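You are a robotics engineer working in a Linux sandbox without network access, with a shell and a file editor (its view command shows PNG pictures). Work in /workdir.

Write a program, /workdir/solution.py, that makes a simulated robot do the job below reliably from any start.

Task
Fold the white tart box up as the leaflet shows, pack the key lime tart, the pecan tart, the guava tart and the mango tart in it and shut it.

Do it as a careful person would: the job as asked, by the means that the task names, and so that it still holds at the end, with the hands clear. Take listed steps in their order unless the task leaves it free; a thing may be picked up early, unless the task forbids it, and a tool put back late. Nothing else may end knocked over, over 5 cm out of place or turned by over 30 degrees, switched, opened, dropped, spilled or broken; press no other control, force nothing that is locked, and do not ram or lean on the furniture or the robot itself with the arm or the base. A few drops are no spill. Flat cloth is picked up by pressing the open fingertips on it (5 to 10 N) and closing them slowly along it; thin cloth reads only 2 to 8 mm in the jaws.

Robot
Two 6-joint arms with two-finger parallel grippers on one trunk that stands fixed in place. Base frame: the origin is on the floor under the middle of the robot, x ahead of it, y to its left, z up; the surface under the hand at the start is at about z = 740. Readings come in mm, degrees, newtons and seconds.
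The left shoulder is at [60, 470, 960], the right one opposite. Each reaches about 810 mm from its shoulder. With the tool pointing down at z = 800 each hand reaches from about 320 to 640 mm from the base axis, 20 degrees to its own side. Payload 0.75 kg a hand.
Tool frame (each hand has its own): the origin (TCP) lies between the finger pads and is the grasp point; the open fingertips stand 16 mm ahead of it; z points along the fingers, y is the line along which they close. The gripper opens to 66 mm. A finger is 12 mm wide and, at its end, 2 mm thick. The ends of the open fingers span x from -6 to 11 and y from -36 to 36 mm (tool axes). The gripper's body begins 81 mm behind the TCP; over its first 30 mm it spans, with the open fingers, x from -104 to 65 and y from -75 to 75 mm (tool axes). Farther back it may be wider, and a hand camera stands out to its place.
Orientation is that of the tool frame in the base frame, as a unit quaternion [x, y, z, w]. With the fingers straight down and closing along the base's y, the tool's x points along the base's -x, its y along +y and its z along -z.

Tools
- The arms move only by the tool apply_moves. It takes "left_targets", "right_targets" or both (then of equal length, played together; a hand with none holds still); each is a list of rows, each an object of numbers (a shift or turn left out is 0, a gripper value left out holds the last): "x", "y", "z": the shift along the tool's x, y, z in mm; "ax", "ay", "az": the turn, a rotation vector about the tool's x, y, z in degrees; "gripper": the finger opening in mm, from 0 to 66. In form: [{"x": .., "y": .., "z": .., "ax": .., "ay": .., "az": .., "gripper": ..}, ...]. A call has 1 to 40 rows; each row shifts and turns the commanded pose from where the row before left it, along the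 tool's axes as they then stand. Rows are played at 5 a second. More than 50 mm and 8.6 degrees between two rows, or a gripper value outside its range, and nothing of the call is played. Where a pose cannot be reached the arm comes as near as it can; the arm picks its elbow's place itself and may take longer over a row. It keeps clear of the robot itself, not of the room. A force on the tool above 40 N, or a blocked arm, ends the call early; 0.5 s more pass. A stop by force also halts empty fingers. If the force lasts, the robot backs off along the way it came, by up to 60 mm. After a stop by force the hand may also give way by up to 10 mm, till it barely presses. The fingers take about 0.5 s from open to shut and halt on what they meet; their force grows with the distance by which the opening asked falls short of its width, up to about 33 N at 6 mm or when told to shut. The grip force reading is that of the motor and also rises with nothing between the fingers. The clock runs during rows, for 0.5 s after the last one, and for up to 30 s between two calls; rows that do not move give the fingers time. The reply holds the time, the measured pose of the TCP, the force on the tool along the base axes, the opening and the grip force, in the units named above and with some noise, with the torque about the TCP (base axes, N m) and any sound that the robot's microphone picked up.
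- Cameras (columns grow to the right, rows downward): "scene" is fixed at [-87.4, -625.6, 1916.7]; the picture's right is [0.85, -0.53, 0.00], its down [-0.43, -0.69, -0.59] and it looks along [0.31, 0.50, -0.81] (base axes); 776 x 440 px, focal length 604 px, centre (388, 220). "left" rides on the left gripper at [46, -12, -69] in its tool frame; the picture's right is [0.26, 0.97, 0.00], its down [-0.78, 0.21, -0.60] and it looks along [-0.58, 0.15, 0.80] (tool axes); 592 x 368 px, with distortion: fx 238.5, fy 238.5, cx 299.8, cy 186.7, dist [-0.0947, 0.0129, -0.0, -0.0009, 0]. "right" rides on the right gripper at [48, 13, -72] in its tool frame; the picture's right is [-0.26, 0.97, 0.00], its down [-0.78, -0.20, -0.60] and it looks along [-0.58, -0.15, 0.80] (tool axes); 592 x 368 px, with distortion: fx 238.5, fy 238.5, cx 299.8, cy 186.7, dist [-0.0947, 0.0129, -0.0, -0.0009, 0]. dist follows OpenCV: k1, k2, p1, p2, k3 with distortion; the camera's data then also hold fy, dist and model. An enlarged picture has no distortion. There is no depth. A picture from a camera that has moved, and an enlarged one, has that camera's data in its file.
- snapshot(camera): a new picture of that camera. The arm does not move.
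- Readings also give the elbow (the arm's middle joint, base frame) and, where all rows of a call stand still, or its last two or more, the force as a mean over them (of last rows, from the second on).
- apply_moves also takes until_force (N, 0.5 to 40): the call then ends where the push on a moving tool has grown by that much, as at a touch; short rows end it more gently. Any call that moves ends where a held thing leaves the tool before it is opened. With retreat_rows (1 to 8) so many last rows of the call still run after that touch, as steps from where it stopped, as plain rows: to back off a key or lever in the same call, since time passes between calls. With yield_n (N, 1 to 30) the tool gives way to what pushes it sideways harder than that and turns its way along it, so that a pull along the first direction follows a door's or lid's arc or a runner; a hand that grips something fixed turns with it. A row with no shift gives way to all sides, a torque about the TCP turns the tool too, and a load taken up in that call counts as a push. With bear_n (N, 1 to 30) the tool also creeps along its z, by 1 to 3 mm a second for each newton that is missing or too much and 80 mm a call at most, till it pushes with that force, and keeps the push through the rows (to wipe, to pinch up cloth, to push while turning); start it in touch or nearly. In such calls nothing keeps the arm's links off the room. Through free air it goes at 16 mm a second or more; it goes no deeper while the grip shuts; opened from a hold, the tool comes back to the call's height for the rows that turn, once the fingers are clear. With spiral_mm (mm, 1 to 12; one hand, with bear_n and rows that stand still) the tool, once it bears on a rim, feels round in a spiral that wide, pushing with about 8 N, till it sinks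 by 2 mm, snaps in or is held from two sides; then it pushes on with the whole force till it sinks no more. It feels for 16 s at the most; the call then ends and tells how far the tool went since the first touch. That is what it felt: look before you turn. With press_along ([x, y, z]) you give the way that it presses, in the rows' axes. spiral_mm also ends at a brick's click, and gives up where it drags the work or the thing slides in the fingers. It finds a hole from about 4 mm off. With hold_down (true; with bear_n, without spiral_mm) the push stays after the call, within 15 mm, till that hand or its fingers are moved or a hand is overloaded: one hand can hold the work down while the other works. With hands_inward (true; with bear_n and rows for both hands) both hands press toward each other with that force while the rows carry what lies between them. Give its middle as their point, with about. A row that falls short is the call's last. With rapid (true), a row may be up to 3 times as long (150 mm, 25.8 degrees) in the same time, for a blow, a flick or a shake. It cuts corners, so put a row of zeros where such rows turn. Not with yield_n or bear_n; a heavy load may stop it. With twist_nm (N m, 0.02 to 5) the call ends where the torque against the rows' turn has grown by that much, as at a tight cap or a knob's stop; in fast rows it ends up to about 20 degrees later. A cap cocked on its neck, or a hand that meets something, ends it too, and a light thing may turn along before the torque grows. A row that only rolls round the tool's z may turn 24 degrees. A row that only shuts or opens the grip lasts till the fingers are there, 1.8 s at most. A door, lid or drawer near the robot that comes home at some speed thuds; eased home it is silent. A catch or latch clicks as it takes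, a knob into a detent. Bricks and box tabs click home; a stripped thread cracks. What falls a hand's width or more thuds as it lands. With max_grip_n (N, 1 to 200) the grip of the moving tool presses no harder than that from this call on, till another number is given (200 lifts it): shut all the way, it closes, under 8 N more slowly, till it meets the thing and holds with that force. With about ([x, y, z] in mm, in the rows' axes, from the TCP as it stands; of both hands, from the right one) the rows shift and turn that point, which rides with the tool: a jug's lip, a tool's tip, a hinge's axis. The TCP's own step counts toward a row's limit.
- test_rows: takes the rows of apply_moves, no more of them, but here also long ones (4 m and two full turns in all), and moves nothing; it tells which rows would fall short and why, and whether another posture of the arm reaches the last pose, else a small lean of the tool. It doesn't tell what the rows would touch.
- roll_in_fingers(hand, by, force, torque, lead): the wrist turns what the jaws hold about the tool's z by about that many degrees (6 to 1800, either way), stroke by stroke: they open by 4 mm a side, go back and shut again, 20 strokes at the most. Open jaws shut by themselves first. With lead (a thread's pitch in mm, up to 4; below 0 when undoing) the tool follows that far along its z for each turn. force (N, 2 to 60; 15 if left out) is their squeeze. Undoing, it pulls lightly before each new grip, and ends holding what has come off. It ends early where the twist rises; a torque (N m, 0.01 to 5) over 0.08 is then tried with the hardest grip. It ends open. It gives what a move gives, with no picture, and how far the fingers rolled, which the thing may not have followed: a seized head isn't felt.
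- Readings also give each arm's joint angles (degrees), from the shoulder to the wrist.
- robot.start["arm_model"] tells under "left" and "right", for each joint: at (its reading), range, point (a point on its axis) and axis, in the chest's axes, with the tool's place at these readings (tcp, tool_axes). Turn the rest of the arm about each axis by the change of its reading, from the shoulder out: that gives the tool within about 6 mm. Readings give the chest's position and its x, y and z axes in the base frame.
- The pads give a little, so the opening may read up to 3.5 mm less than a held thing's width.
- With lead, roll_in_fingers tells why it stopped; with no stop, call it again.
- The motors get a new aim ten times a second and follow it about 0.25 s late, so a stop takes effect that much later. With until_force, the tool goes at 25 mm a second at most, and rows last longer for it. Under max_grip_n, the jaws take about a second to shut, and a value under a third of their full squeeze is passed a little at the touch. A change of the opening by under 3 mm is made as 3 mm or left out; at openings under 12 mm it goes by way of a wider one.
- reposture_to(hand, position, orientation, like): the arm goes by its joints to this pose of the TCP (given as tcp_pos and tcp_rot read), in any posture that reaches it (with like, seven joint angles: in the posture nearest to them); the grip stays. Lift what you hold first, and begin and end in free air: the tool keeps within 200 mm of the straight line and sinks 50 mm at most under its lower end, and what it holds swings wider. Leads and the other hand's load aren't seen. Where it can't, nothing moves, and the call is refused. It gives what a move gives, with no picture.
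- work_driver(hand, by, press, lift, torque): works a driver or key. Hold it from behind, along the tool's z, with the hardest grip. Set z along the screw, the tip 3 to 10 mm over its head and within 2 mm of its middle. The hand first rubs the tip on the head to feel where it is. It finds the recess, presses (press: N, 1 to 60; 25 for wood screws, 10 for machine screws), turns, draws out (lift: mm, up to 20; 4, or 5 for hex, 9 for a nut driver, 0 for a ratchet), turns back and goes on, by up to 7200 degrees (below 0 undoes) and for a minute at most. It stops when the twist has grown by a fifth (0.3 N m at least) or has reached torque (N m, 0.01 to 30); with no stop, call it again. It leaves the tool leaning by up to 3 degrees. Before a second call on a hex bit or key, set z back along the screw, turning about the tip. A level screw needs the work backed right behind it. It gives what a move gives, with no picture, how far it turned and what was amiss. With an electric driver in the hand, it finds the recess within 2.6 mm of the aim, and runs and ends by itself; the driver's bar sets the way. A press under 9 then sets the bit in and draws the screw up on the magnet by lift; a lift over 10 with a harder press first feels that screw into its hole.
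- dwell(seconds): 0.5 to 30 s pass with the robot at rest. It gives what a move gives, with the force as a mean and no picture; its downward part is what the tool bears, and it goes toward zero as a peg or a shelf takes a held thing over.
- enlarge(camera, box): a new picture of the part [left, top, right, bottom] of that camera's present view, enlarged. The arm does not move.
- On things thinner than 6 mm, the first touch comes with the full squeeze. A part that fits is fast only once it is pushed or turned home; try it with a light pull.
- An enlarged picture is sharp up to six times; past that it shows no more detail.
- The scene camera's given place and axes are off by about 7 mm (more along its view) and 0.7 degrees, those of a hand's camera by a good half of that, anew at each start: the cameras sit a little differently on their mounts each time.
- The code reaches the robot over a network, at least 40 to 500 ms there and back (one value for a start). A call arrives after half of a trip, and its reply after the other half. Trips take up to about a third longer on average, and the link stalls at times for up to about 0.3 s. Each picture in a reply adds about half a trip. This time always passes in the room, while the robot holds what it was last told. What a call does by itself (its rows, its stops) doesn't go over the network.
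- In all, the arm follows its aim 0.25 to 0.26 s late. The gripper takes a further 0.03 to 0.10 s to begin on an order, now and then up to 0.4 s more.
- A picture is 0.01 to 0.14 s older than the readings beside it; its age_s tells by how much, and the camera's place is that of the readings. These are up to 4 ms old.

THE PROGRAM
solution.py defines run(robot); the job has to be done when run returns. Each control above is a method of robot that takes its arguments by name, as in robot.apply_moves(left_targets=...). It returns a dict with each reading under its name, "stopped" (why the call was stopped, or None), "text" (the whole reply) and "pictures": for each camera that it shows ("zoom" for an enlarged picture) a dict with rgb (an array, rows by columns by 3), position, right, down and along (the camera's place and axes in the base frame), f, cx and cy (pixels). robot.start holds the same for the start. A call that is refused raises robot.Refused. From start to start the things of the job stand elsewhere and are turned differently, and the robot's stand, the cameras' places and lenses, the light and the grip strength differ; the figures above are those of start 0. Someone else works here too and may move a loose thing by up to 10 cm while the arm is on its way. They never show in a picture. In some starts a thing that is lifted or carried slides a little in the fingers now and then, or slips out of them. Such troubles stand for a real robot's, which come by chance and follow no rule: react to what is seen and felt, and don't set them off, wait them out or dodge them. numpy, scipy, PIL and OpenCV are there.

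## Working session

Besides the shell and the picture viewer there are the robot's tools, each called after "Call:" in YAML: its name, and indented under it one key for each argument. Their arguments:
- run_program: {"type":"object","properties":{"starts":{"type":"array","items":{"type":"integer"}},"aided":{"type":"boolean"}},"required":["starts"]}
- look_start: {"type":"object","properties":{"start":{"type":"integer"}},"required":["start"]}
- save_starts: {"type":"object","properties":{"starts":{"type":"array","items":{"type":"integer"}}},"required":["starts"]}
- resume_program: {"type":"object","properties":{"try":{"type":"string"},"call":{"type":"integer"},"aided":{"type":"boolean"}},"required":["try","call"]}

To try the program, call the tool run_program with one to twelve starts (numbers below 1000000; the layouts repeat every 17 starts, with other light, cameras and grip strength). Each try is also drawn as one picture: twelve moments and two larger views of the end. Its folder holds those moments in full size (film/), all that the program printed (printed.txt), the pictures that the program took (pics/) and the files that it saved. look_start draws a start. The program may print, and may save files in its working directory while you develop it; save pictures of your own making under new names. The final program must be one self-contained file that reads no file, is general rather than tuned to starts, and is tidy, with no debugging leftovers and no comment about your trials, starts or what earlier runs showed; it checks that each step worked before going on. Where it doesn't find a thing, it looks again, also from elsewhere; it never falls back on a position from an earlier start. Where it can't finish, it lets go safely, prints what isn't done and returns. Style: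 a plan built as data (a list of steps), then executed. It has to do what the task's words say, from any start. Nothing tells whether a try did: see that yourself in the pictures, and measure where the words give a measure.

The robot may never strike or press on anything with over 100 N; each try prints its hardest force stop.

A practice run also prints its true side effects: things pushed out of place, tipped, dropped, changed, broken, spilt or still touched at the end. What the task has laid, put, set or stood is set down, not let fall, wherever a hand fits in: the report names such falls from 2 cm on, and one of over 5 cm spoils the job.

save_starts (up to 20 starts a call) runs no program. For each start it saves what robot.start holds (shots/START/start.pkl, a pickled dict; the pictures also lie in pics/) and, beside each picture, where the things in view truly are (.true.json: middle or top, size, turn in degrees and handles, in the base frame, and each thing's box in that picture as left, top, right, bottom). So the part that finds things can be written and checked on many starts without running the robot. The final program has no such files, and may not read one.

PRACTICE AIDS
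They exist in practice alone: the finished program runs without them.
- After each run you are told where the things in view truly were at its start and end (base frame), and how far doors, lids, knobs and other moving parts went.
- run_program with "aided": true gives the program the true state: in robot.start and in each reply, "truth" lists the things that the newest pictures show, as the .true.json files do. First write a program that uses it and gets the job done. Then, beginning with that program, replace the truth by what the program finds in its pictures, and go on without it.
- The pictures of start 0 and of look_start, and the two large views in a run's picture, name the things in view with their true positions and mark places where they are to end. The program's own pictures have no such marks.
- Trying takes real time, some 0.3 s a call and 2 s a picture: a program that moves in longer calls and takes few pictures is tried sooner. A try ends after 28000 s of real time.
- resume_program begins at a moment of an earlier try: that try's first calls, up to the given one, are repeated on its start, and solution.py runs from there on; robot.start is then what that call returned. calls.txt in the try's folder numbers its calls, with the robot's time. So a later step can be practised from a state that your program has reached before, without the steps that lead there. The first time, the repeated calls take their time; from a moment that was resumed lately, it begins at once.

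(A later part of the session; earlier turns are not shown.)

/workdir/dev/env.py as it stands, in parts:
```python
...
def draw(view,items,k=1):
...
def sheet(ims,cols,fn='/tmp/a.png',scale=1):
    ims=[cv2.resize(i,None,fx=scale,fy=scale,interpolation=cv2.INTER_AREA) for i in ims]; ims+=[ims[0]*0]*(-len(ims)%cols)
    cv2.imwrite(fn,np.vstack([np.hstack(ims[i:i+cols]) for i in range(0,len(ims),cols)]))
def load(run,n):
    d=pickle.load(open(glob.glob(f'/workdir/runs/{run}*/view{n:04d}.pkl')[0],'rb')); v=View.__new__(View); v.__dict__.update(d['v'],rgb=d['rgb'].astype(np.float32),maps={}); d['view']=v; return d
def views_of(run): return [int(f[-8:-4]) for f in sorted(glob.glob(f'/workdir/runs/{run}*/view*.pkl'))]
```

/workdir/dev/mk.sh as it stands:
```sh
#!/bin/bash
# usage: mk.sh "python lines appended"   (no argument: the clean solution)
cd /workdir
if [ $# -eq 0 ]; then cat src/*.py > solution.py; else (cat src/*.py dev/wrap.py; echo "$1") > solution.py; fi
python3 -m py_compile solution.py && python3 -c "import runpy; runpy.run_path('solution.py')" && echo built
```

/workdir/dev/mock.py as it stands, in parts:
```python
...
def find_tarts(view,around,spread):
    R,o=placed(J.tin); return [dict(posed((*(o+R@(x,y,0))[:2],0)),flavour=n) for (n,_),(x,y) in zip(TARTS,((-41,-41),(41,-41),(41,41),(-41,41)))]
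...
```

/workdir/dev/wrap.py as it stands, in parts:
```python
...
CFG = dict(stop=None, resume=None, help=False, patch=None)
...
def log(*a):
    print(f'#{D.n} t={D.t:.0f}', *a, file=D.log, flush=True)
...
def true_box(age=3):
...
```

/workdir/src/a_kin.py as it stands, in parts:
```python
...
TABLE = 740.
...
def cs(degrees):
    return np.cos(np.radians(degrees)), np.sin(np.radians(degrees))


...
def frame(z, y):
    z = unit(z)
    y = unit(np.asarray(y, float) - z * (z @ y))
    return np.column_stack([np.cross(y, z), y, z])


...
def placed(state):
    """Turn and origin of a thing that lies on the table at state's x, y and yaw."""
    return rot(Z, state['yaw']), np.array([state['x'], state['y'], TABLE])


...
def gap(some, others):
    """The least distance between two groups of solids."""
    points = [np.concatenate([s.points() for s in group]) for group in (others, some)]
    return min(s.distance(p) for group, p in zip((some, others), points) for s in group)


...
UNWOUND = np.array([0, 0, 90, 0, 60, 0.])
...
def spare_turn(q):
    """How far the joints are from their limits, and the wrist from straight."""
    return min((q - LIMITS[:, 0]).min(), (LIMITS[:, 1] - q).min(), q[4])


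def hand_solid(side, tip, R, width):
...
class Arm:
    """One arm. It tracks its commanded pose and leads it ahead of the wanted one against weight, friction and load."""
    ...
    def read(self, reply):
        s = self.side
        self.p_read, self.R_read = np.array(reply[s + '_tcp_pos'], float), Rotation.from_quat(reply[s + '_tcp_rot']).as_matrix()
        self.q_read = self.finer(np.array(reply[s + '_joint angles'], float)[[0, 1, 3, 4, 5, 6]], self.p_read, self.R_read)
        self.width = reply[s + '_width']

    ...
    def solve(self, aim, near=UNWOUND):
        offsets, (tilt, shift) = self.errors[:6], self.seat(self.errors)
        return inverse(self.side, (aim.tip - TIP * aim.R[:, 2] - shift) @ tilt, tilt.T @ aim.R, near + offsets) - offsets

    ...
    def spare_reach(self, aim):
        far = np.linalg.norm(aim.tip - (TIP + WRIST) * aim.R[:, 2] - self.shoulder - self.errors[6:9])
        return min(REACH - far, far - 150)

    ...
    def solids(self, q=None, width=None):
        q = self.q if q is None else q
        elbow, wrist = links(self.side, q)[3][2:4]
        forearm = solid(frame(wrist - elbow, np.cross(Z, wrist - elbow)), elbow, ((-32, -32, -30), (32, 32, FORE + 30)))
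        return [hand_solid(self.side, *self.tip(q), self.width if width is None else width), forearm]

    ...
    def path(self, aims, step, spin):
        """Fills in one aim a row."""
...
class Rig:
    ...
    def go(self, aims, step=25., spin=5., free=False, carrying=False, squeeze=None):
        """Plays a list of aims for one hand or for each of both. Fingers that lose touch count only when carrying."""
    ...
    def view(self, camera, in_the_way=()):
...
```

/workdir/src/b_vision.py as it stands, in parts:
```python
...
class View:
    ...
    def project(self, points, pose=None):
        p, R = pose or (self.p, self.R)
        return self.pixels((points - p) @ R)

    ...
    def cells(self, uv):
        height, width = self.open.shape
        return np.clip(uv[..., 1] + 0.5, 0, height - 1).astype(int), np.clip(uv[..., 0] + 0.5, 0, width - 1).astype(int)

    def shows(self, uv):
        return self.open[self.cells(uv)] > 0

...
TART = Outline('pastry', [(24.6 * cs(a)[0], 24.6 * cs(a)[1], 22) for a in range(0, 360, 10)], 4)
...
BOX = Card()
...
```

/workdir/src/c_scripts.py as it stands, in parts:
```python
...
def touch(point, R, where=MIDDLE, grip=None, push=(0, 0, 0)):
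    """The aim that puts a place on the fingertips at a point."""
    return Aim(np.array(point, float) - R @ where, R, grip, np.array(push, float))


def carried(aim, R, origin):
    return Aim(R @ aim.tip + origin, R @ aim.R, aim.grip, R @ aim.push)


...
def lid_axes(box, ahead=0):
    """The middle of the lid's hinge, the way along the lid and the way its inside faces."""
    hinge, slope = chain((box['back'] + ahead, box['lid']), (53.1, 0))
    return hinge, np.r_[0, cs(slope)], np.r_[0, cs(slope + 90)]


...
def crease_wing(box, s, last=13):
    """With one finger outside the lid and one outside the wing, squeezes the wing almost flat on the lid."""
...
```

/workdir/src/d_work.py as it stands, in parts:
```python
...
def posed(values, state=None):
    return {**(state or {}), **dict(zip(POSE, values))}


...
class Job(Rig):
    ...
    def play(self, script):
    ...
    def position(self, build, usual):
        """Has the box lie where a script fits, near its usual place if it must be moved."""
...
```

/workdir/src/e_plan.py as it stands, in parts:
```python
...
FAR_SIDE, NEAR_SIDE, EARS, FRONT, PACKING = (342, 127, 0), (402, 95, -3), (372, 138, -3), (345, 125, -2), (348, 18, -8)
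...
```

```bash
cd /workdir; grep -A14 "STEP 26" runs/064_start14/log.txt | grep "tarts" | head -3 | cut -c1-200; grep "tarts" runs/064_start14/log.txt | sed -n 9,11p | cut -c1-160; cat runs/064*/log.txt | grep -o "IS [a-z ]*tart" | sort | uniq -c; python3 - <<'E'
exec(open('/workdir/dev/env.py').read())
V=[n for n in views_of('064_start14') if 495<n<507]; print(V)
ims=[]
for n in V[-2:]:
    d=load('064_start14',n); v=d['view']; R,o=placed(d['box']); g=o+R@(-34,-30,0); c=v.project(g+22*Z).astype(int)
    im=draw(v,[(TART,posed((*g[:2],0)))],3); ims.append(im[max(c[1]*3-200,0):max(c[1]*3-200,0)+400,c[0]*3-250:c[0]*3+250])
sheet(ims,2)
E
```

```text
#487 t=1234   tarts ['guava 0.97 [-5.  -1.9]', 'mango 1.00 [-5.7 -0.8]']
#489 t=1237   tarts ['guava 1.00 [-5.3 -2. ]']
#507 t=1270   tarts ['mango 1.00 [-5.8 -0.6]']
#503 t=1264   tarts ['mango 1.00 IS guava tart[-3.5 -0.5]']
#505 t=1266   tarts ['mango 1.00 IS guava tart[-3.3 -0.9]']
#507 t=1270   tarts ['mango 1.00 [-5.8 -0.6]']
     14 IS guava tart
      1 IS pecan tart
[496, 503, 505]
```

View /tmp/a.png

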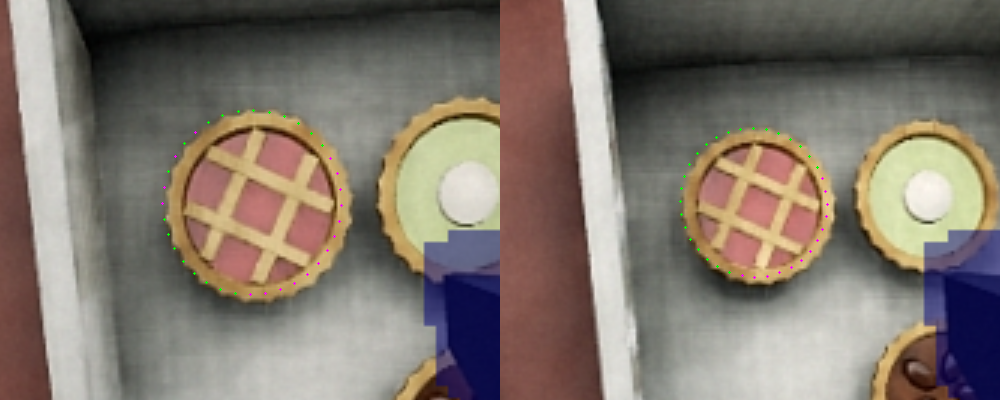

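```bash
cd /workdir; cat > /tmp/t7.py <<'E'
exec(open('/workdir/dev/env.py').read())
rows=[]
for run in sorted(os.path.basename(d) for d in glob.glob('/workdir/runs/06[3-9]*')+glob.glob('/workdir/runs/0[7-9]*')):
    for n in views_of(run):
        d=load(run,n)
        if not (d['step'].startswith(('pack','move the tin'))) or d['view'].side!='right': continue
        v=d['view']
        for k,t in d['T'].items():
            if not k.endswith(' tart'): continue
            for tart in find_tarts(v,posed(t['centre'][:2]),(8,8)):
                def colours(radii,z):
                    uv=v.project(placed(tart)[1]+np.array([(r*cs(a)[0],r*cs(a)[1],z) for r in radii for a in range(0,360,8)])); return v.rgb[v.cells(uv)][v.shows(uv)]
                rows.append((k[:-5],run,n,colours((11,13,15),21),colours((22,),23)))
pickle.dump(rows,open('/tmp/tarts.pkl','wb')); print(len(rows))
E
python3 /tmp/t7.py; cat > /tmp/t8.py <<'E'
import pickle,numpy as np
np.set_printoptions(precision=2,suppress=True,linewidth=200)
rows=[r for r in pickle.load(open('/tmp/tarts.pkl','rb')) if len(r[3])>=20 and len(r[4])>=10]
def feat(f,c):
    c=np.percentile(c,60,axis=0); s=c[0]-c[2]
    return np.array([np.median(f[:,0]-f[:,1])/s,np.percentile(f[:,1]-f[:,2],25)/s,np.percentile(f[:,0],25)/c[0]])
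for n in ('key lime','pecan','guava','mango'):
    F=np.array([feat(*r[3:]) for r in rows if r[0]==n]); print(n,len(F),F.min(0),np.median(F,0),F.max(0))
E
python3 /tmp/t8.py
```

```text
294
key lime 70 [-0.53  0.47  0.81] [-0.16  0.69  1.03] [-0.08  1.11  1.21]
pecan 84 [0.2  0.04 0.24] [0.34 0.11 0.31] [1.   0.42 0.57]
guava 66 [ 0.39 -0.07  0.56] [0.56 0.07 0.72] [0.76 0.21 0.91]
mango 73 [0.31 0.51 0.94] [0.54 0.75 1.02] [0.77 1.08 1.16]
```

```bash
cd /workdir; cat > /tmp/t8.py <<'E'
import pickle,numpy as np
np.set_printoptions(precision=2,suppress=True,linewidth=200)
rows=[r for r in pickle.load(open('/tmp/tarts.pkl','rb')) if len(r[3])>=20 and len(r[4])>=10]
def feat(f,c):
    c=np.percentile(c,60,axis=0); s=c[0]-c[2]
    return np.array([np.median(f[:,0]-f[:,1])/s,np.percentile(f[:,1]-f[:,2],25)/s,np.percentile(f[:,0],75)/c[0],np.percentile(f[:,0]-f[:,2],80)/s])
M={}
for n in ('key lime','pecan','guava','mango'):
    F=np.array([feat(*r[3:]) for r in rows if r[0]==n]); M[n]=np.median(F,0)[:3]; print(n,len(F),F.min(0),np.median(F,0),F.max(0))
m=[]
for r in rows:
    f=feat(*r[3:])[:3]; d={n:np.linalg.norm(f-M[n]) for n in M}; o=min(v for n,v in d.items() if n!=r[0]); m.append((round(o-d[r[0]],2),r[:3],f))
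for x in sorted(m,key=lambda x:x[0])[:6]: print(x)
E
python3 /tmp/t8.py
```

```text
key lime 70 [-0.53  0.47  0.84  0.24] [-0.16  0.69  1.07  0.63] [-0.08  1.11  1.29  1.61]
pecan 84 [0.2  0.04 0.33 0.33] [0.34 0.11 0.44 0.6 ] [1.   0.42 1.1  2.96]
guava 66 [ 0.39 -0.07  0.96  0.81] [0.56 0.07 1.04 0.98] [0.76 0.21 1.2  1.39]
mango 73 [0.31 0.51 0.97 0.86] [0.54 0.75 1.06 1.48] [0.77 1.08 1.23 1.79]
(np.float32(-0.42), ('pecan', '064_start15', 538), array([1.  , 0.42, 1.1 ], dtype=float32))
(np.float32(-0.17), ('pecan', '064_start0', 464), array([0.53, 0.17, 0.81], dtype=float32))
(np.float32(0.04), ('pecan', '064_start16', 34), array([0.21, 0.04, 0.8 ], dtype=float32))
(np.float32(0.04), ('pecan', '064_start16', 44), array([0.2 , 0.04, 0.8 ], dtype=float32))
(np.float32(0.15), ('pecan', '064_start15', 32), array([0.37, 0.19, 0.69], dtype=float32))
(np.float32(0.17), ('mango', '064_start15', 32), array([0.31, 0.51, 1.09], dtype=float32))
```

```bash
cd /workdir; python3 - <<'E'
exec(open('/workdir/dev/env.py').read())
ims=[]
for run,n in (('064_start15',538),('064_start0',464),('064_start16',34),('064_start15',32)):
    d=load(run,n); v=d['view']; t=d['T']['pecan tart']['centre']; c=v.project(np.r_[t[:2],762]).astype(int)
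    im=cv2.copyMakeBorder(draw(v,[],4),150,150,150,150,0); ims.append(im[c[1]*4+30:c[1]*4+270,c[0]*4+30:c[0]*4+270])
sheet(ims,4)
E
```

```text
(no output)
```

View /tmp/a.png

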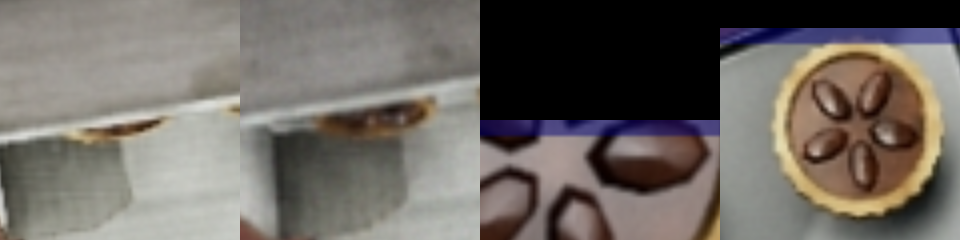

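```bash
cd /workdir; sed -i 's/np.median(F,0)\[:3\]/np.median(F,0)/; s/feat(\*r\[3:\])\[:3\]/feat(*r[3:])/' /tmp/t8.py; python3 /tmp/t8.py | tail -6; for r in 064_start0; do awk '/STEP 22/{c++} c==1' runs/$r/log.txt | grep " go L\|TEXT\|refine" | cut -c1-130 | sed 's/ x=.*//' | head -12;  awk '/STEP 22/{c++} c==2' runs/$r/log.txt | grep " go L\|TEXT" | cut -c1-130 | sed 's/ x=.*//' | head -6; done; grep "fit(" runs/064_start0/log.txt | awk '$1=="#349"||$1=="#366"' | cut -c1-200
```

```text
(np.float32(-0.97), ('pecan', '064_start15', 538), array([1.  , 0.42, 1.1 , 2.96], dtype=float32))
(np.float32(-0.41), ('pecan', '064_start0', 464), array([0.53, 0.17, 0.81, 1.23], dtype=float32))
(np.float32(-0.26), ('key lime', '064_start0', 464), array([-0.15,  0.83,  1.29,  1.61], dtype=float32))
(np.float32(-0.18), ('mango', '064_start15', 32), array([0.31, 0.51, 1.09, 0.86], dtype=float32))
(np.float32(-0.12), ('pecan', '064_start3', 469), array([0.59, 0.17, 0.54, 1.21], dtype=float32))
(np.float32(-0.05), ('mango', '064_start3', 31), array([0.39, 0.54, 1.18, 0.99], dtype=float32))
#351 t=830    go L [90.3 31.4 92.2] e=[-1.1  1.4  0.7] w=49.6 |
#352 t=830   refine box left 0.66/57 [338.7  55.4  -0.5] moved [-0.5 -1.5 -0.3] err lid=-2.8 side-=-3.2 wing-=-2.9
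#353 t=832    go L [90.7 30.3 30. ] e=[-0.7  0.3 -3.5] w=49.6 |
#354 t=833    go L [90.  30.8 28.9] e=[-1.4  0.8 -4.6] w=1.8 |
#355 t=835    go L [106.2 -20.   32.5] e=[ 0.4  2.7 -1. ] w=1.8 |
#356 t=836    go L [91.4 32.  32.5] e=[-0.  2. -1.] w=35.8 |
#357 t=838    go L [93.4 30.9 92.8] e=[2.  0.9 1.3] w=35.8 |
#359 t=844    go L [ -2.9 166.3 305.8] e=[ 0.8 -1.1 -2.1] w=65.8 |
#363 t=852   refine box right 0.61/69 [350.8  19.7  -7.5] moved [-0.1  1.4  0.3] err wing-=-3.1
#366 t=860    go L [-120.4  283.9  185.1] e=[1.8 0.9 2.6] w=65.8 |
#367 t=860   refine box left 0.70/111 [352.9  18.   -6.9] moved [ 2.1 -0.2  0.8] err wing-=-3.1
#368 t=862    go L [-124.9  221.8  101.1] e=[-2.7  0.6 -0.2] w=65.8 |
#383 t=898    go L [-121.9  281.3  187.5] e=[0.4 1.9 0.8] w=65.8 | ear--=90
#385 t=901    go L [-121.8  219.1  104.7] e=[ 0.5 -0.5  0.6] w=65.8 |
#386 t=903    go L [-90.4 167.2 142.2] e=[-1.4  0.7 -0.3] w=65.8 | back=51
#387 t=907    go L [-61.7 169.  139.4] e=[-0.3  0.1 -1.4] w=25.9 | back=50 wing-=137
#388 t=913    go L [-59.2 168.4 139.6] e=[ 2.2 -0.6 -1.2] w=11.4 | back=53 wing-=162
#389 t=915    go L [-57.5 168.7 140.7] e=[ 3.9 -0.2 -0.1] w=60.5 | back=46 wing-=95
#349 t=821   fit(44) 0.84/328 x=339.2 y=56.9 yaw=-0.2 wing+=92.7 ['60/1.00'] err lid=-2.8 side-=-3.2 wing-=-2.9 x=-1.4 y=+4.1 yaw=+0.4 0.7s
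```

```bash
cd /workdir; sed -i 's/np.percentile(f\[:,0\]-f\[:,2\],80)\/s/np.percentile(f[:,1]-f[:,2],85)\/s/' /tmp/t8.py; sed -i 's/and len(r\[4\])>=10\]/and len(r[4])>=10 and r[2] not in (538,464,469)]/' /tmp/t8.py; python3 /tmp/t8.py | head -7; awk '/STEP 22/{c++} c==1' runs/064_start0/log.txt | grep " go L\|TEXT" | cut -c1-130 | sed 's/ x=.*//' | sed -n 10,15p;  for r in 064_start3 064_start8 064_start14 064_start15; do  awk '/STEP 22/{c++} c==1' runs/$r/log.txt | grep " go L" | grep -A2 "w=6[56].* back=" | head -3 | cut -c1-130 | sed 's/ x=.*//;s/.*go L//' | tr '\n' ' '; echo; done
```

```text
key lime 68 [-0.53  0.47  0.84  0.54] [-0.16  0.69  1.07  0.82] [-0.08  1.11  1.26  1.27]
pecan 81 [0.2  0.04 0.33 0.09] [0.34 0.11 0.43 0.21] [0.51 0.19 0.8  0.36]
guava 65 [ 0.39 -0.07  0.96  0.51] [0.56 0.07 1.04 0.59] [0.76 0.21 1.2  0.69]
mango 70 [0.31 0.51 0.97 0.55] [0.54 0.74 1.06 0.88] [0.77 1.08 1.23 1.13]
(np.float32(0.05), ('mango', '064_start15', 32), array([0.31, 0.51, 1.09, 0.55], dtype=float32))
(np.float32(0.11), ('mango', '064_start3', 31), array([0.39, 0.54, 1.18, 0.6 ], dtype=float32))
(np.float32(0.21), ('mango', '063_start13', 427), array([0.42, 0.59, 1.09, 0.63], dtype=float32))
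#369 t=864    go L [-89.5 168.9 141.7] e=[-0.5 -0.2  0.7] w=65.8 | back=50
#370 t=868    go L [-58.  172.6 139.8] e=[3.3 1.1 0.6] w=26.9 | back=61 lid=6
#371 t=874    go L [-56.5 171.8 139.4] e=[4.9 0.4 0.2] w=12.8 | back=59 lid=6
#372 t=876    go L [-56.6 171.9 138.8] e=[ 4.8  0.5 -0.4] w=59.8 | back=64 lid=6
#373 t=878    go L [-87.6 219.1 230.2] e=[-1.8 -2.5  1. ] w=65.8 |
#376 t=886    go L [  0.9 179.7 304.8] e=[ 0.7 -0.2 -1.4] w=65.8 | wing-=54
 [-89.8 172.4 138.4] e=[-0.8  0.2 -0.7] w=65.8 | back=51  [-63.2 174.5 135.7] e=[-1.8 -0.  -1.5] w=27.4 | back=50 wing-=137  [-60.7 174.3 137.3] e=[ 0.6 -0.2  0. ] w=12.3 | back=54 wing-=162 
 [-89.5 169.9 140.3] e=[-0.5  1.2 -0.9] w=65.8 | back=50 side-=90  [-61.8 170.7 139. ] e=[-0.4 -0.4 -0.5] w=25.5 | back=50 side-=90 wing-=137  [-59.1 171.5 138.2] e=[ 2.3  0.4 -1.2] w=11.5 | back=52 side-=90 wing-=162 
 [-88.7 173.7 138. ] e=[ 0.3  0.4 -0.4] w=66.1 | back=50  [-60.8 175.7 136.8] e=[0.6 0.2 0.3] w=27.3 | back=50 wing-=138  [-58.8 174.9 138.5] e=[ 2.6 -0.6  2. ] w=12.2 | back=53 wing-=162 
 [-88.2 175.9 137.8] e=[0.8 1.4 0.2] w=65.8 | back=50  [-61.2 177.3 136.2] e=[0.1 0.5 0.6] w=27.2 | back=50 wing-=135  [-58.7 176.9 138. ] e=[2.7 0.2 2.3] w=12.5 | back=53 wing-=160 
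```

```bash
cd /workdir; ls runs/064_start0/pics | wc -l; ls runs/064_start0/pics | sed -n '1,3p;200,203p'; sed -n '369,371p' runs/064_start0/calls.txt | cut -c1-200; du -sh runs; df -h . | tail -1
```

```text
284
000_left.json
000_left.png
000_right.json
427_right.png
428_left.json
428_left.png
431_right.json
369 864.5 s apply_moves
370 868.4 s apply_moves
371 874.3 s apply_moves
1.9G	runs
/dev/vda        252G  3.3G   78G   5% /
```

```bash
cd /workdir; cat > /tmp/p1.py <<'E'
def patch(job):
    job.wary = False
    job.position(functools.partial(crease_wing, s=-1), PACKING)
    for trial in range(3):
        script = crease_wing(job.box, -1)
        k = next(i for i, p in enumerate(script) if isinstance(p, Move) and len(p.aims.get('left', ())) == 5)
        job.play(script[:k]); R, o = placed(job.box); arm = job.arms['left']
        path = arm.path([carried(a, R, o) for a in script[k].aims['left']], 4, 3)
        for i in range(0, 8, 2):
            job.go({'left': path[i:i + 2]}, 45, 8); v = job.view('left'); t = true_box(1); log('ROW', i, {k: t.get(k) for k in ('back', 'lid', ('wing', -1))})
        job.go({'left': path[:8][::-1] + [carried(a, R, o) for a in (script[k - 1].aims['left'][0], script[k - 2].aims['left'][0])]}, 10, 4)
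        break
CFG.update(resume=('064_start0',349),patch=patch)
E
dev/mk.sh "$(cat /tmp/p1.py)"
```

```text
built
```

Call:
resume_program:
  try: "064_start0"
  call: 349
  aided: true

```text
start 0: the program ran to its end; ended at 872 s after 26 calls; force stops 0; side effects: tart box is still touched; picture: runs/065_start0/film.png
truly, at the start (base frame, mm): white tart box middle [299.0, 94.0, 741.0], turned -17.0 degrees; key lime tart middle [305.0, -349.0, 754.0], turned 12.0 degrees; white tart box inside top [300.0, 95.0, 743.0], turned -17.0 degrees; pecan tart middle [385.0, -333.0, 754.0], turned 37.0 degrees; guava tart middle [288.0, -269.0, 754.0], turned 62.0 degrees; mango tart middle [369.0, -252.0, 754.0], turned 87.0 degrees; white tart box front wall middle [268.0, -10.0, 741.0], turned to -0.0 degrees (shut 90.0, open 0.0); white tart box wall top middle [260.0, -39.0, 741.0], turned to -0.0 degrees (shut 90.0, open 0.0); white tart box inner wall middle [251.0, -67.0, 741.0], turned to -0.0 degrees (shut 90.0, open 0.0); white tart box right front ear middle [382.0, -43.0, 741.0], turned to -0.0 degrees (shut 90.0, open 0.0); white tart box right side middle [413.0, 60.0, 741.0], turned to 0.0 degrees (shut 90.0, open 0.0); white tart box left side middle [186.0, 128.0, 741.0], turned to -0.0 degrees (shut 90.0, open 0.0); white tart box back wall middle [330.0, 198.0, 741.0], turned to -0.0 degrees (shut 90.0, open 0.0); small baking tin middle [337.0, -301.0, 744.0], turned 12.0 degrees; white tart box left back ear middle [217.0, 231.0, 741.0], turned to 0.0 degrees (shut 90.0, open 0.0); white tart box lid middle [360.0, 296.0, 741.0], turned to 0.0 degrees (shut 90.0, open 0.0)
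truly, at the end (base frame, mm): white tart box middle [352.0, 14.0, 741.0], turned -9.0 degrees; key lime tart middle [305.0, -349.0, 754.0], turned 12.0 degrees; white tart box inside top [352.0, 16.0, 743.0], turned -9.0 degrees; pecan tart middle [385.0, -333.0, 754.0], turned 37.0 degrees; guava tart middle [288.0, -269.0, 754.0], turned 62.0 degrees; mango tart middle [369.0, -252.0, 754.0], turned 87.0 degrees; white tart box left lid wing middle [279.0, 195.0, 843.0], turned to 53.8 degrees (shut 90.0, open 0.0); white tart box back wall middle [367.0, 115.0, 759.0], turned to 40.6 degrees (shut 90.0, open 0.0); white tart box left back ear middle [303.0, 101.0, 768.0], turned to 88.6 degrees (shut 90.0, open 0.0); white tart box right back ear middle [425.0, 82.0, 768.0], turned to 89.5 degrees (shut 90.0, open 0.0); white tart box left side middle [262.0, 28.0, 768.0], turned to 90.0 degrees (shut 90.0, open 0.0); white tart box right side middle [443.0, 0.0, 768.0], turned to 90.0 degrees (shut 90.0, open 0.0); white tart box inner wall middle [341.0, -60.0, 768.0], turned to 89.0 degrees (shut 90.0, open 0.0); white tart box front wall middle [340.0, -67.0, 768.0], turned to 89.5 degrees (shut 90.0, open 0.0); white tart box wall top middle [340.0, -64.0, 795.0], turned to 90.2 degrees (shut 90.0, open 0.0); white tart box lid flap middle [389.0, 259.0, 897.0], turned to -0.9 degrees (shut 90.0, open 0.0)
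truly, parts that move: white tart box front wall turns from 90 (shut) to 0 (open) degrees: -0 at the start, -0.9 to 90.5 on the way, 89.5 at the end; white tart box wall top turns from 90 (shut) to 0 (open) degrees: -0 at the start, -0.1 to 98.1 on the way, 90.2 at the end; white tart box inner wall turns from 90 (shut) to 0 (open) degrees: -0 at the start, -0 to 111.6 on the way, 89 at the end; white tart box right front ear turns from 90 (shut) to 0 (open) degrees: -0 at the start, -75.3 to 151.6 on the way, 89.6 at the end; white tart box right side turns from 90 (shut) to 0 (open) degrees: 0 at the start, 0 to 160.1 on the way, 90 at the end; white tart box left side turns from 90 (shut) to 0 (open) degrees: -0 at the start, -0 to 159.6 on the way, 90 at the end; white tart box back wall turns from 90 (shut) to 0 (open) degrees: -0 at the start, -1.6 to 62 on the way, 40.6 at the end; white tart box left back ear turns from 90 (shut) to 0 (open) degrees: 0 at the start, -73.9 to 153 on the way, 88.6 at the end
ended at step 22, call 375, 872s, real 70s, cpu 3s
```

```bash
cd /workdir; grep "ROW\|go L" runs/065_start0/log.txt | tail -11 | cut -c1-140 | sed 's/ x=.*//'; python3 - <<'E'
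exec(open('/workdir/dev/env.py').read())
V=views_of('065_start0')[-4:]; print(V)
sheet([draw(load('065_start0',n)['view'],[])  for n in V],2)
E
```

```text
#365 t=860    go L [-124.4  221.6  100.2] e=[-2.2 -0.3 -0.3] w=65.8 |
#366 t=862    go L [-88.1 170.1 141.8] e=[0.9 0.1 1.4] w=65.8 | back=50
#367 t=863    go L [-84.2 169.7 141.5] e=[-0.   0.1  0.8] w=57.9 | back=54 wing-=55
#368 t=863 ROW 0 {'back': 53.8, 'lid': 3.9, ('wing', -1): 55.1}
#369 t=864    go L [-78.5 169.8 143.4] e=[1.7 0.3 2.7] w=49.0 | back=58 wing-=55
#370 t=864 ROW 2 {'back': 58.6, 'lid': 4.5, ('wing', -1): 55.2}
#371 t=866    go L [-71.8 169.7 145.6] e=[5.2 0.3 4.8] w=41.9 | back=62 lid=5
#372 t=866 ROW 4 {'back': 62.0, 'lid': 5.0, ('wing', -1): 53.9}
#373 t=868    go L [-69.2 170.2 144.3] e=[5.2 0.9 3.3] w=41.9 | back=62 lid=5
#374 t=868 ROW 6 {'back': 61.9, 'lid': 5.3, ('wing', -1): 53.9}
#375 t=872    go L [-122.   219.5  100.7] e=[ 0.3 -2.4  0.3] w=65.8 |
[368, 370, 372, 374]
```

View /tmp/a.png

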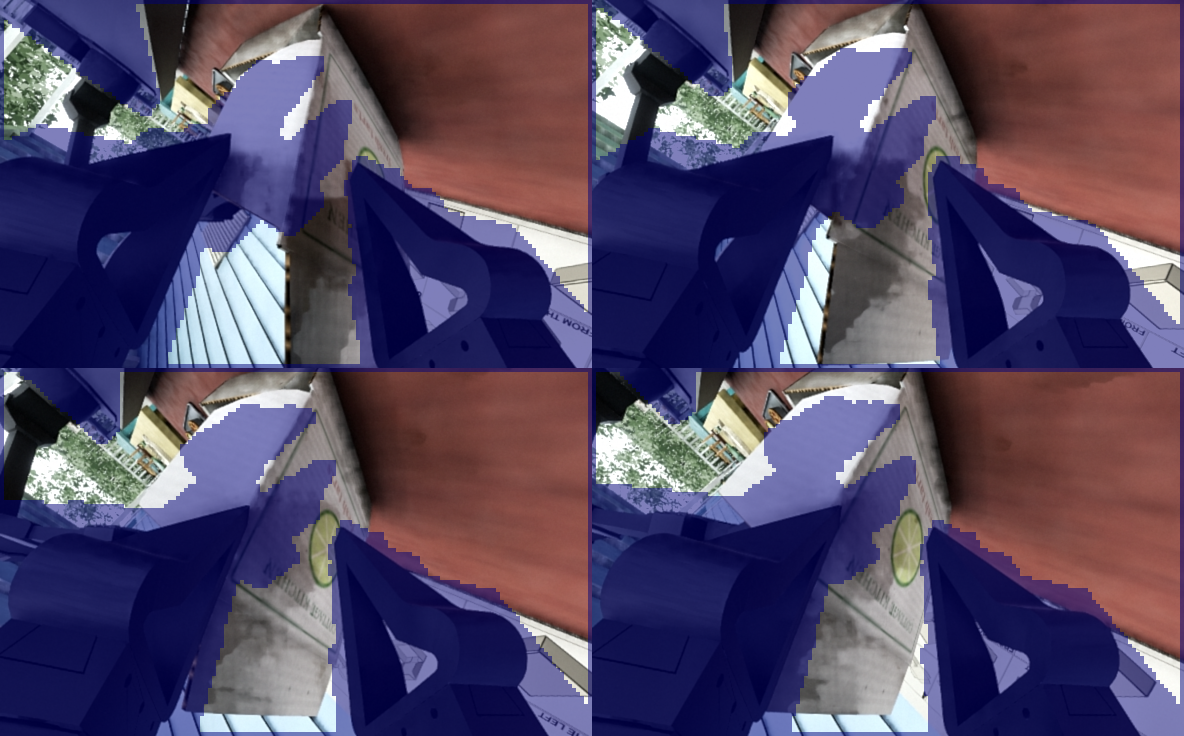

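```bash
cd /workdir; python3 - <<'E'
exec(open('/workdir/dev/env.py').read())
box={**dict.fromkeys(BOX.names[1:],90.),'x':0,'y':0,'yaw':0,'back':41,'lid':3,'flap':0,('wing',1):0,('wing',-1):0}
hinge,along,inside=lid_axes(box); S=dict(zip(BOX.names,BOX.solids(box)))
st=pickle.load(open('/workdir/shots/0/start.pkl','rb')); arm=Arm('left',st); R,o=placed(posed(PACKING))
for s in (1,-1):
    q=UNWOUND
    for angle in (0,50,100,110,120,130):
        out=s*X*cs(angle)[0]+inside*cs(angle)[1]; a=touch(hinge+86.8*s*X+114*along+30*out,frame(-along,np.cross(out,along)))
        h=hand_solid('left',a.tip+TABLE*Z,a.R,3); q=arm.solve(carried(a,R,o),q)
        print(s,angle,'gap',round(gap([h],[S['lid'],S['flap']]),1),'turn',round(spare_turn(q)),'reach',round(arm.spare_reach(carried(a,R,o))),q.round())
E
```

```text
1 0 gap 9.5 turn 18 reach 129 [ 14.  34.  91.  54.  63. 157.]
1 50 gap 8.9 turn 39 reach 135 [ 16.  31.  92.  54.  62. 109.]
1 100 gap -1.4 turn 43 reach 156 [17. 27. 98. 55. 60. 58.]
1 110 gap -2.3 turn 43 reach 160 [17. 27. 99. 55. 60. 47.]
1 120 gap -5.8 turn 44 reach 165 [ 17.  26. 101.  56.  60.  36.]
1 130 gap -9.4 turn 44 reach 169 [ 17.  26. 102.  56.  59.  26.]
-1 0 gap 9.5 turn 34 reach 94 [ 20.   3. 144.  70.  48. -44.]
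-1 50 gap 8.9 turn 37 reach 110 [ 23.   2. 141.  68.  48.  12.]
-1 100 gap -1.4 turn 42 reach 132 [ 23.   4. 136.  66.  50.  65.]
-1 110 gap -2.3 turn 43 reach 136 [ 22.   5. 135.  66.  50.  75.]
-1 120 gap -5.8 turn 44 reach 140 [ 22.   6. 134.  66.  50.  84.]
-1 130 gap -9.4 turn 44 reach 142 [ 21.   7. 134.  66.  50.  94.]
```

```bash
cd /workdir; ls; wc -l src/*; cat dev/mk.sh; cat dev/wrap.py; cat dev/sum.sh
```

```text
__pycache__
dev
pics
runs
shots
solution.py
src
start0
  405 src/a_kin.py
  405 src/b_vision.py
  328 src/c_scripts.py
  283 src/d_work.py
  339 src/e_plan.py
 1760 total
#!/bin/bash
# usage: mk.sh "python lines appended"   (no argument: the clean solution)
cd /workdir
if [ $# -eq 0 ]; then cat src/*.py > solution.py; else (cat src/*.py dev/wrap.py; echo "$1") > solution.py; fi
python3 -m py_compile solution.py && python3 -c "import runpy; runpy.run_path('solution.py')" && echo built


# ================================================================ development wrapper (not part of the solution)
import os, pickle, glob, time, json, traceback
np.set_printoptions(precision=1, suppress=True, linewidth=190)
CFG = dict(stop=None, resume=None, help=False, patch=None)
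class D: T = {}; n = 0; t = 0; states = {}; log = None; views = []; step = ''; job = None; k = 0
def short(k): return k if isinstance(k, str) else k[0] + ''.join('+' if v > 0 else '-' for v in k[1:])
def fmt(st): return ' '.join(f'{short(k)}={v:.1f}' for k, v in st.items() if isinstance(v, (int, float, np.floating)) and v)
TRUE = {'front': 'front wall', 'rim': 'wall top', 'inner': 'inner wall', 'back': 'back wall', 'lid': 'lid', 'flap': 'lid flap'}
for s_, n_ in ((1, 'right'), (-1, 'left')):
    TRUE.update({('side', s_): n_ + ' side', ('ear', s_, 1): n_ + ' back ear', ('ear', s_, -1): n_ + ' front ear', ('wing', s_): n_ + ' lid wing'})
def log(*a):
    print(f'#{D.n} t={D.t:.0f}', *a, file=D.log, flush=True)
def take(r):
    D.t = r.get('time') or D.t
    for t in r.get('truth') or []: D.T[t['name'].replace('white tart box ', '')] = dict(t, n=D.n)
def true_box(age=3):
    T = {k: t for k, t in D.T.items() if t['n'] >= D.n - age}
    st = {k: T[n]['now'] for k, n in TRUE.items() if n in T and 'now' in T[n]}
    t = T.get('inside') or T.get('white tart box')
    if t: p = t.get('top') or t['centre']; st.update(x=p[0], y=p[1], yaw=t['yaw'])
    N = {k: v for k, v in {'front wall': (0, -83.2), 'right side': (91.4, -1.7), 'left side': (-91.4, -1.7), 'back wall': (0, 79.8)}.items() if k in T}
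    if len(N) >= 2:
        A = np.array(list(N.values())); P = np.array([T[k]['pivot'][:2] for k in N]); a, b = A - A.mean(0), P - P.mean(0)
        yaw = np.degrees(np.arctan2((a[:, 0] * b[:, 1] - a[:, 1] * b[:, 0]).sum(), (a * b).sum())); o = P.mean(0) - rot(Z, yaw)[:2, :2] @ A.mean(0)
        st.update(x=o[0], y=o[1], yaw=yaw)
    return st
def errs(st):
    t = true_box()
    return 'err ' + ' '.join(f'{short(k)}={wrap(st[k] - v):+.1f}' for k, v in t.items() if k in POSE or abs(st[k] - v) > 2.5) if t else ''
_call = Rig.call
def call(self, name, **kw):
    try: r = _call(self, name, **kw)
    except Trouble as e: log('REFUSED', name, e); raise
    D.n += 1; take(r)
    if name == 'apply_moves':
        extra = [l for l in r['text'].split('\n') if l and not l.startswith(('left_', 'right_', 'time', 'chest', 'left joints', 'right joints', 'stops so'))]
        if extra: log('TEXT', extra)
    return r
Rig.call = call
_go = Rig.go
def go(self, aims, *a, **kw):
    _go(self, aims, *a, **kw)
    if not D.job.box: return
    R, o = placed(D.job.box); out = ''
    for h in aims:
        arm = self.arms[h]; p = arm.tip(arm.q_read)[0]; out += f' {h[0].upper()} {(p - o) @ R} e={(p - arm.tip()[0]) @ R} w={arm.width}'
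    t = true_box(0)
    log('   go' + out, '|', ' '.join(f'{short(k)}={v:.0f}' for k, v in t.items() if k in POSE or abs(v - D.job.box[k]) > 4))
Rig.go = go
_view = Rig.view
def view(self, camera, *a):
    v = _view(self, camera, *a); j = D.job
    pickle.dump(dict(rgb=v.rgb.astype(np.uint8), v={k: x for k, x in v.__dict__.items() if k not in ('rgb', 'maps')}, box=j.box, tin=j.tin, leaflet=j.leaflet, true=true_box(0), step=D.step,
                     T={k: t for k, t in D.T.items() if t['n'] == D.n}), open(f'view{D.n:04d}.pkl', 'wb'))
    return v
Rig.view = view
_fit_box = Job.fit_box
def fit_box(self, views, spread, creases):
    t = time.process_time(); f = _fit_box(self, views, spread, creases)
    log(f'  fit({spread}) {f.share:.2f}/{f.count}', fmt({k: f.state[k] for k in (*POSE, *creases)}), [f'{n}/{s:.2f}' for n, s in (support(f, BOX.beyond(c)) for c in creases)], errs(f.state), f'{time.process_time() - t:.1f}s')
    return f
Job.fit_box = fit_box
_look = Job.look
def look(self, *a):
    try: f = _look(self, *a)
    except Trouble:
        if not CFG['help']: raise
        f = None
    t = true_box()
    if CFG['help'] and t:
        bad = {k: v for k, v in t.items() if abs(wrap(self.box[k] - v)) > (5 if k in POSE else 7) or f is None}
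        if bad: log('HELP', fmt(bad)); self.box = {**self.box, **bad}
    return f
Job.look = look
_refine = refine
def refine(thing, views, state, doubts, *a):
    f = _refine(thing, views, state, doubts, *a)
    if thing is not TART and (thing is not BOX or len(views) == 1):
        name = 'box' if thing is BOX else 'tin' if thing is TIN else 'leaflet'; t = D.T.get('small baking tin')
        log(f'  refine {name} {views[0].side} {f.share:.2f}/{f.count}', pose_of(f.state), 'moved', pose_of(f.state) - pose_of(state), errs(f.state) if thing is BOX else (t['centre'][:2], t['yaw']) if thing is TIN and t else '')
    return f
_find_tarts = find_tarts
def find_tarts(*a):
    ts = _find_tarts(*a); T = {k: t for k, t in D.T.items() if k.endswith(' tart')}
    def near(t):
        if not T: return ''
        k = min(T, key=lambda k: np.linalg.norm(spot(t) - T[k]['centre'][:2])); return f"{'' if k == str(t['flavour']) + ' tart' else 'IS ' + k}{spot(t) - T[k]['centre'][:2]}"
    log('  tarts', [f"{t['flavour']} {t['seen']:.2f} {near(t)}" for t in ts]); return ts
_calibrate = calibrate
def calibrate(arms, sightings):
    m = _calibrate(arms, sightings); log(f'  calibrate miss {m:.2f}', errs(sightings[-1][0])); return m
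_carry, _drag = Job.carry, Job.drag
def carry(self, goal, st): log('CARRY', pose_of(self.box), '->', goal); _carry(self, goal, st)
def drag(self, goal): log('DRAG', pose_of(self.box), '->', goal); _drag(self, goal)
Job.carry, Job.drag = carry, drag
def keep():
    j = D.job
    sight = [(st, [(dict(m.view.__dict__, maps={}, rgb=None, open=None), *m[1:]) for m in ms]) for st, ms in j.sightings]
    D.states[D.n] = pickle.dumps((D.k, D.step, {h: a.__dict__ for h, a in j.arms.items()}, {k: v for k, v in j.__dict__.items() if k not in ('robot', 'arms', 'sightings', 'troubled')}, sight, D.T, getattr(D, 'far', 0)))
    pickle.dump(D.states, open('states.pkl', 'wb'))
_attempt = attempt
def attempt(job, step):
    log(f'STEP {D.k} {step.name}'); D.step = step.name; keep()
    try: ok = _attempt(job, step)
    except Trouble as e: log('RAISED', e); raise
    log('  ->', 'ok' if ok else 'FAILED', job.troubled or '')
    if 'calibrate' in step.name: [log('  errors', h, a.errors) for h, a in job.arms.items()]
    return ok
def restore(job, name, n):
    st = pickle.load(open(glob.glob(f'/workdir/runs/{name}*/states.pkl')[0], 'rb')); D.states = {k: v for k, v in st.items() if k <= n}
    D.k, _, arms, fields, sight, D.T, D.far = pickle.loads(st[n]); D.n = n; job.__dict__.update(fields)
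    for h in SIDES: job.arms[h] = Arm.__new__(Arm); job.arms[h].__dict__.update(arms[h])
    def mk(d): v = View.__new__(View); v.__dict__.update(d); return v
    job.sightings = [(s, [Match(mk(m[0]), *m[1:]) for m in ms]) for s, ms in sight]
def run(robot):
    D.log = open('log.txt', 'w')
    if CFG['resume']:
        job = Job.__new__(Job); job.robot, job.arms, job.troubled, job.clicks = robot, {}, None, 0; restore(job, *CFG['resume'])
    else: job = Job(robot)
    D.job = job; take(robot.start); t0 = time.time()
    try:
        if CFG['patch']: return CFG['patch'](job)
        while True:
            if D.k == len(SURVEY): D.far = 1 if abs(wrap(job.box['yaw'])) < 90 else -1
            steps = SURVEY + plan(getattr(D, 'far', 1))
            if D.k >= min(len(steps), CFG['stop'] or 99) or not execute(job, steps[D.k:D.k + 1]): break
            D.k += 1
    except Exception:
        traceback.print_exc(file=D.log); print(traceback.format_exc()[-400:])
    finally:
        keep(); log('END', D.k); print(f'ended at step {D.k}, call {D.n}, {D.t:.0f}s, real {time.time() - t0:.0f}s, cpu {time.process_time():.0f}s')
#!/bin/bash
# short account of runs: dev/sum.sh 064
for d in /workdir/runs/$1*; do echo "== $(basename $d) $(tail -1 $d/log.txt)"; python3 - $d <<'P'
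import sys,re
step=''; out=[]; last=''
for l in open(sys.argv[1]+'/log.txt'):
    l=l.strip()
    if 'STEP' in l: step=l.split('STEP ')[1].split()[0]+'@'+l.split()[0]
    elif ' fit(' in l: last=re.sub(r' x=\S+ y=\S+ yaw=\S+| side-=-\S+|\[.*\]| \S+s$','',l.split(') ',1)[1])
    elif 'FAILED' in l or 'RAISED' in l or 'REFUSED' in l or 'Error' in l or (re.search('-> ok .',l)): print('  ',step,l.split(None,2)[2][:110],'|',last[:90])
    elif 'TEXT' in l and 'left the tool' not in l and 'click' not in l: print('  ',step,l[:150])
P
done
```

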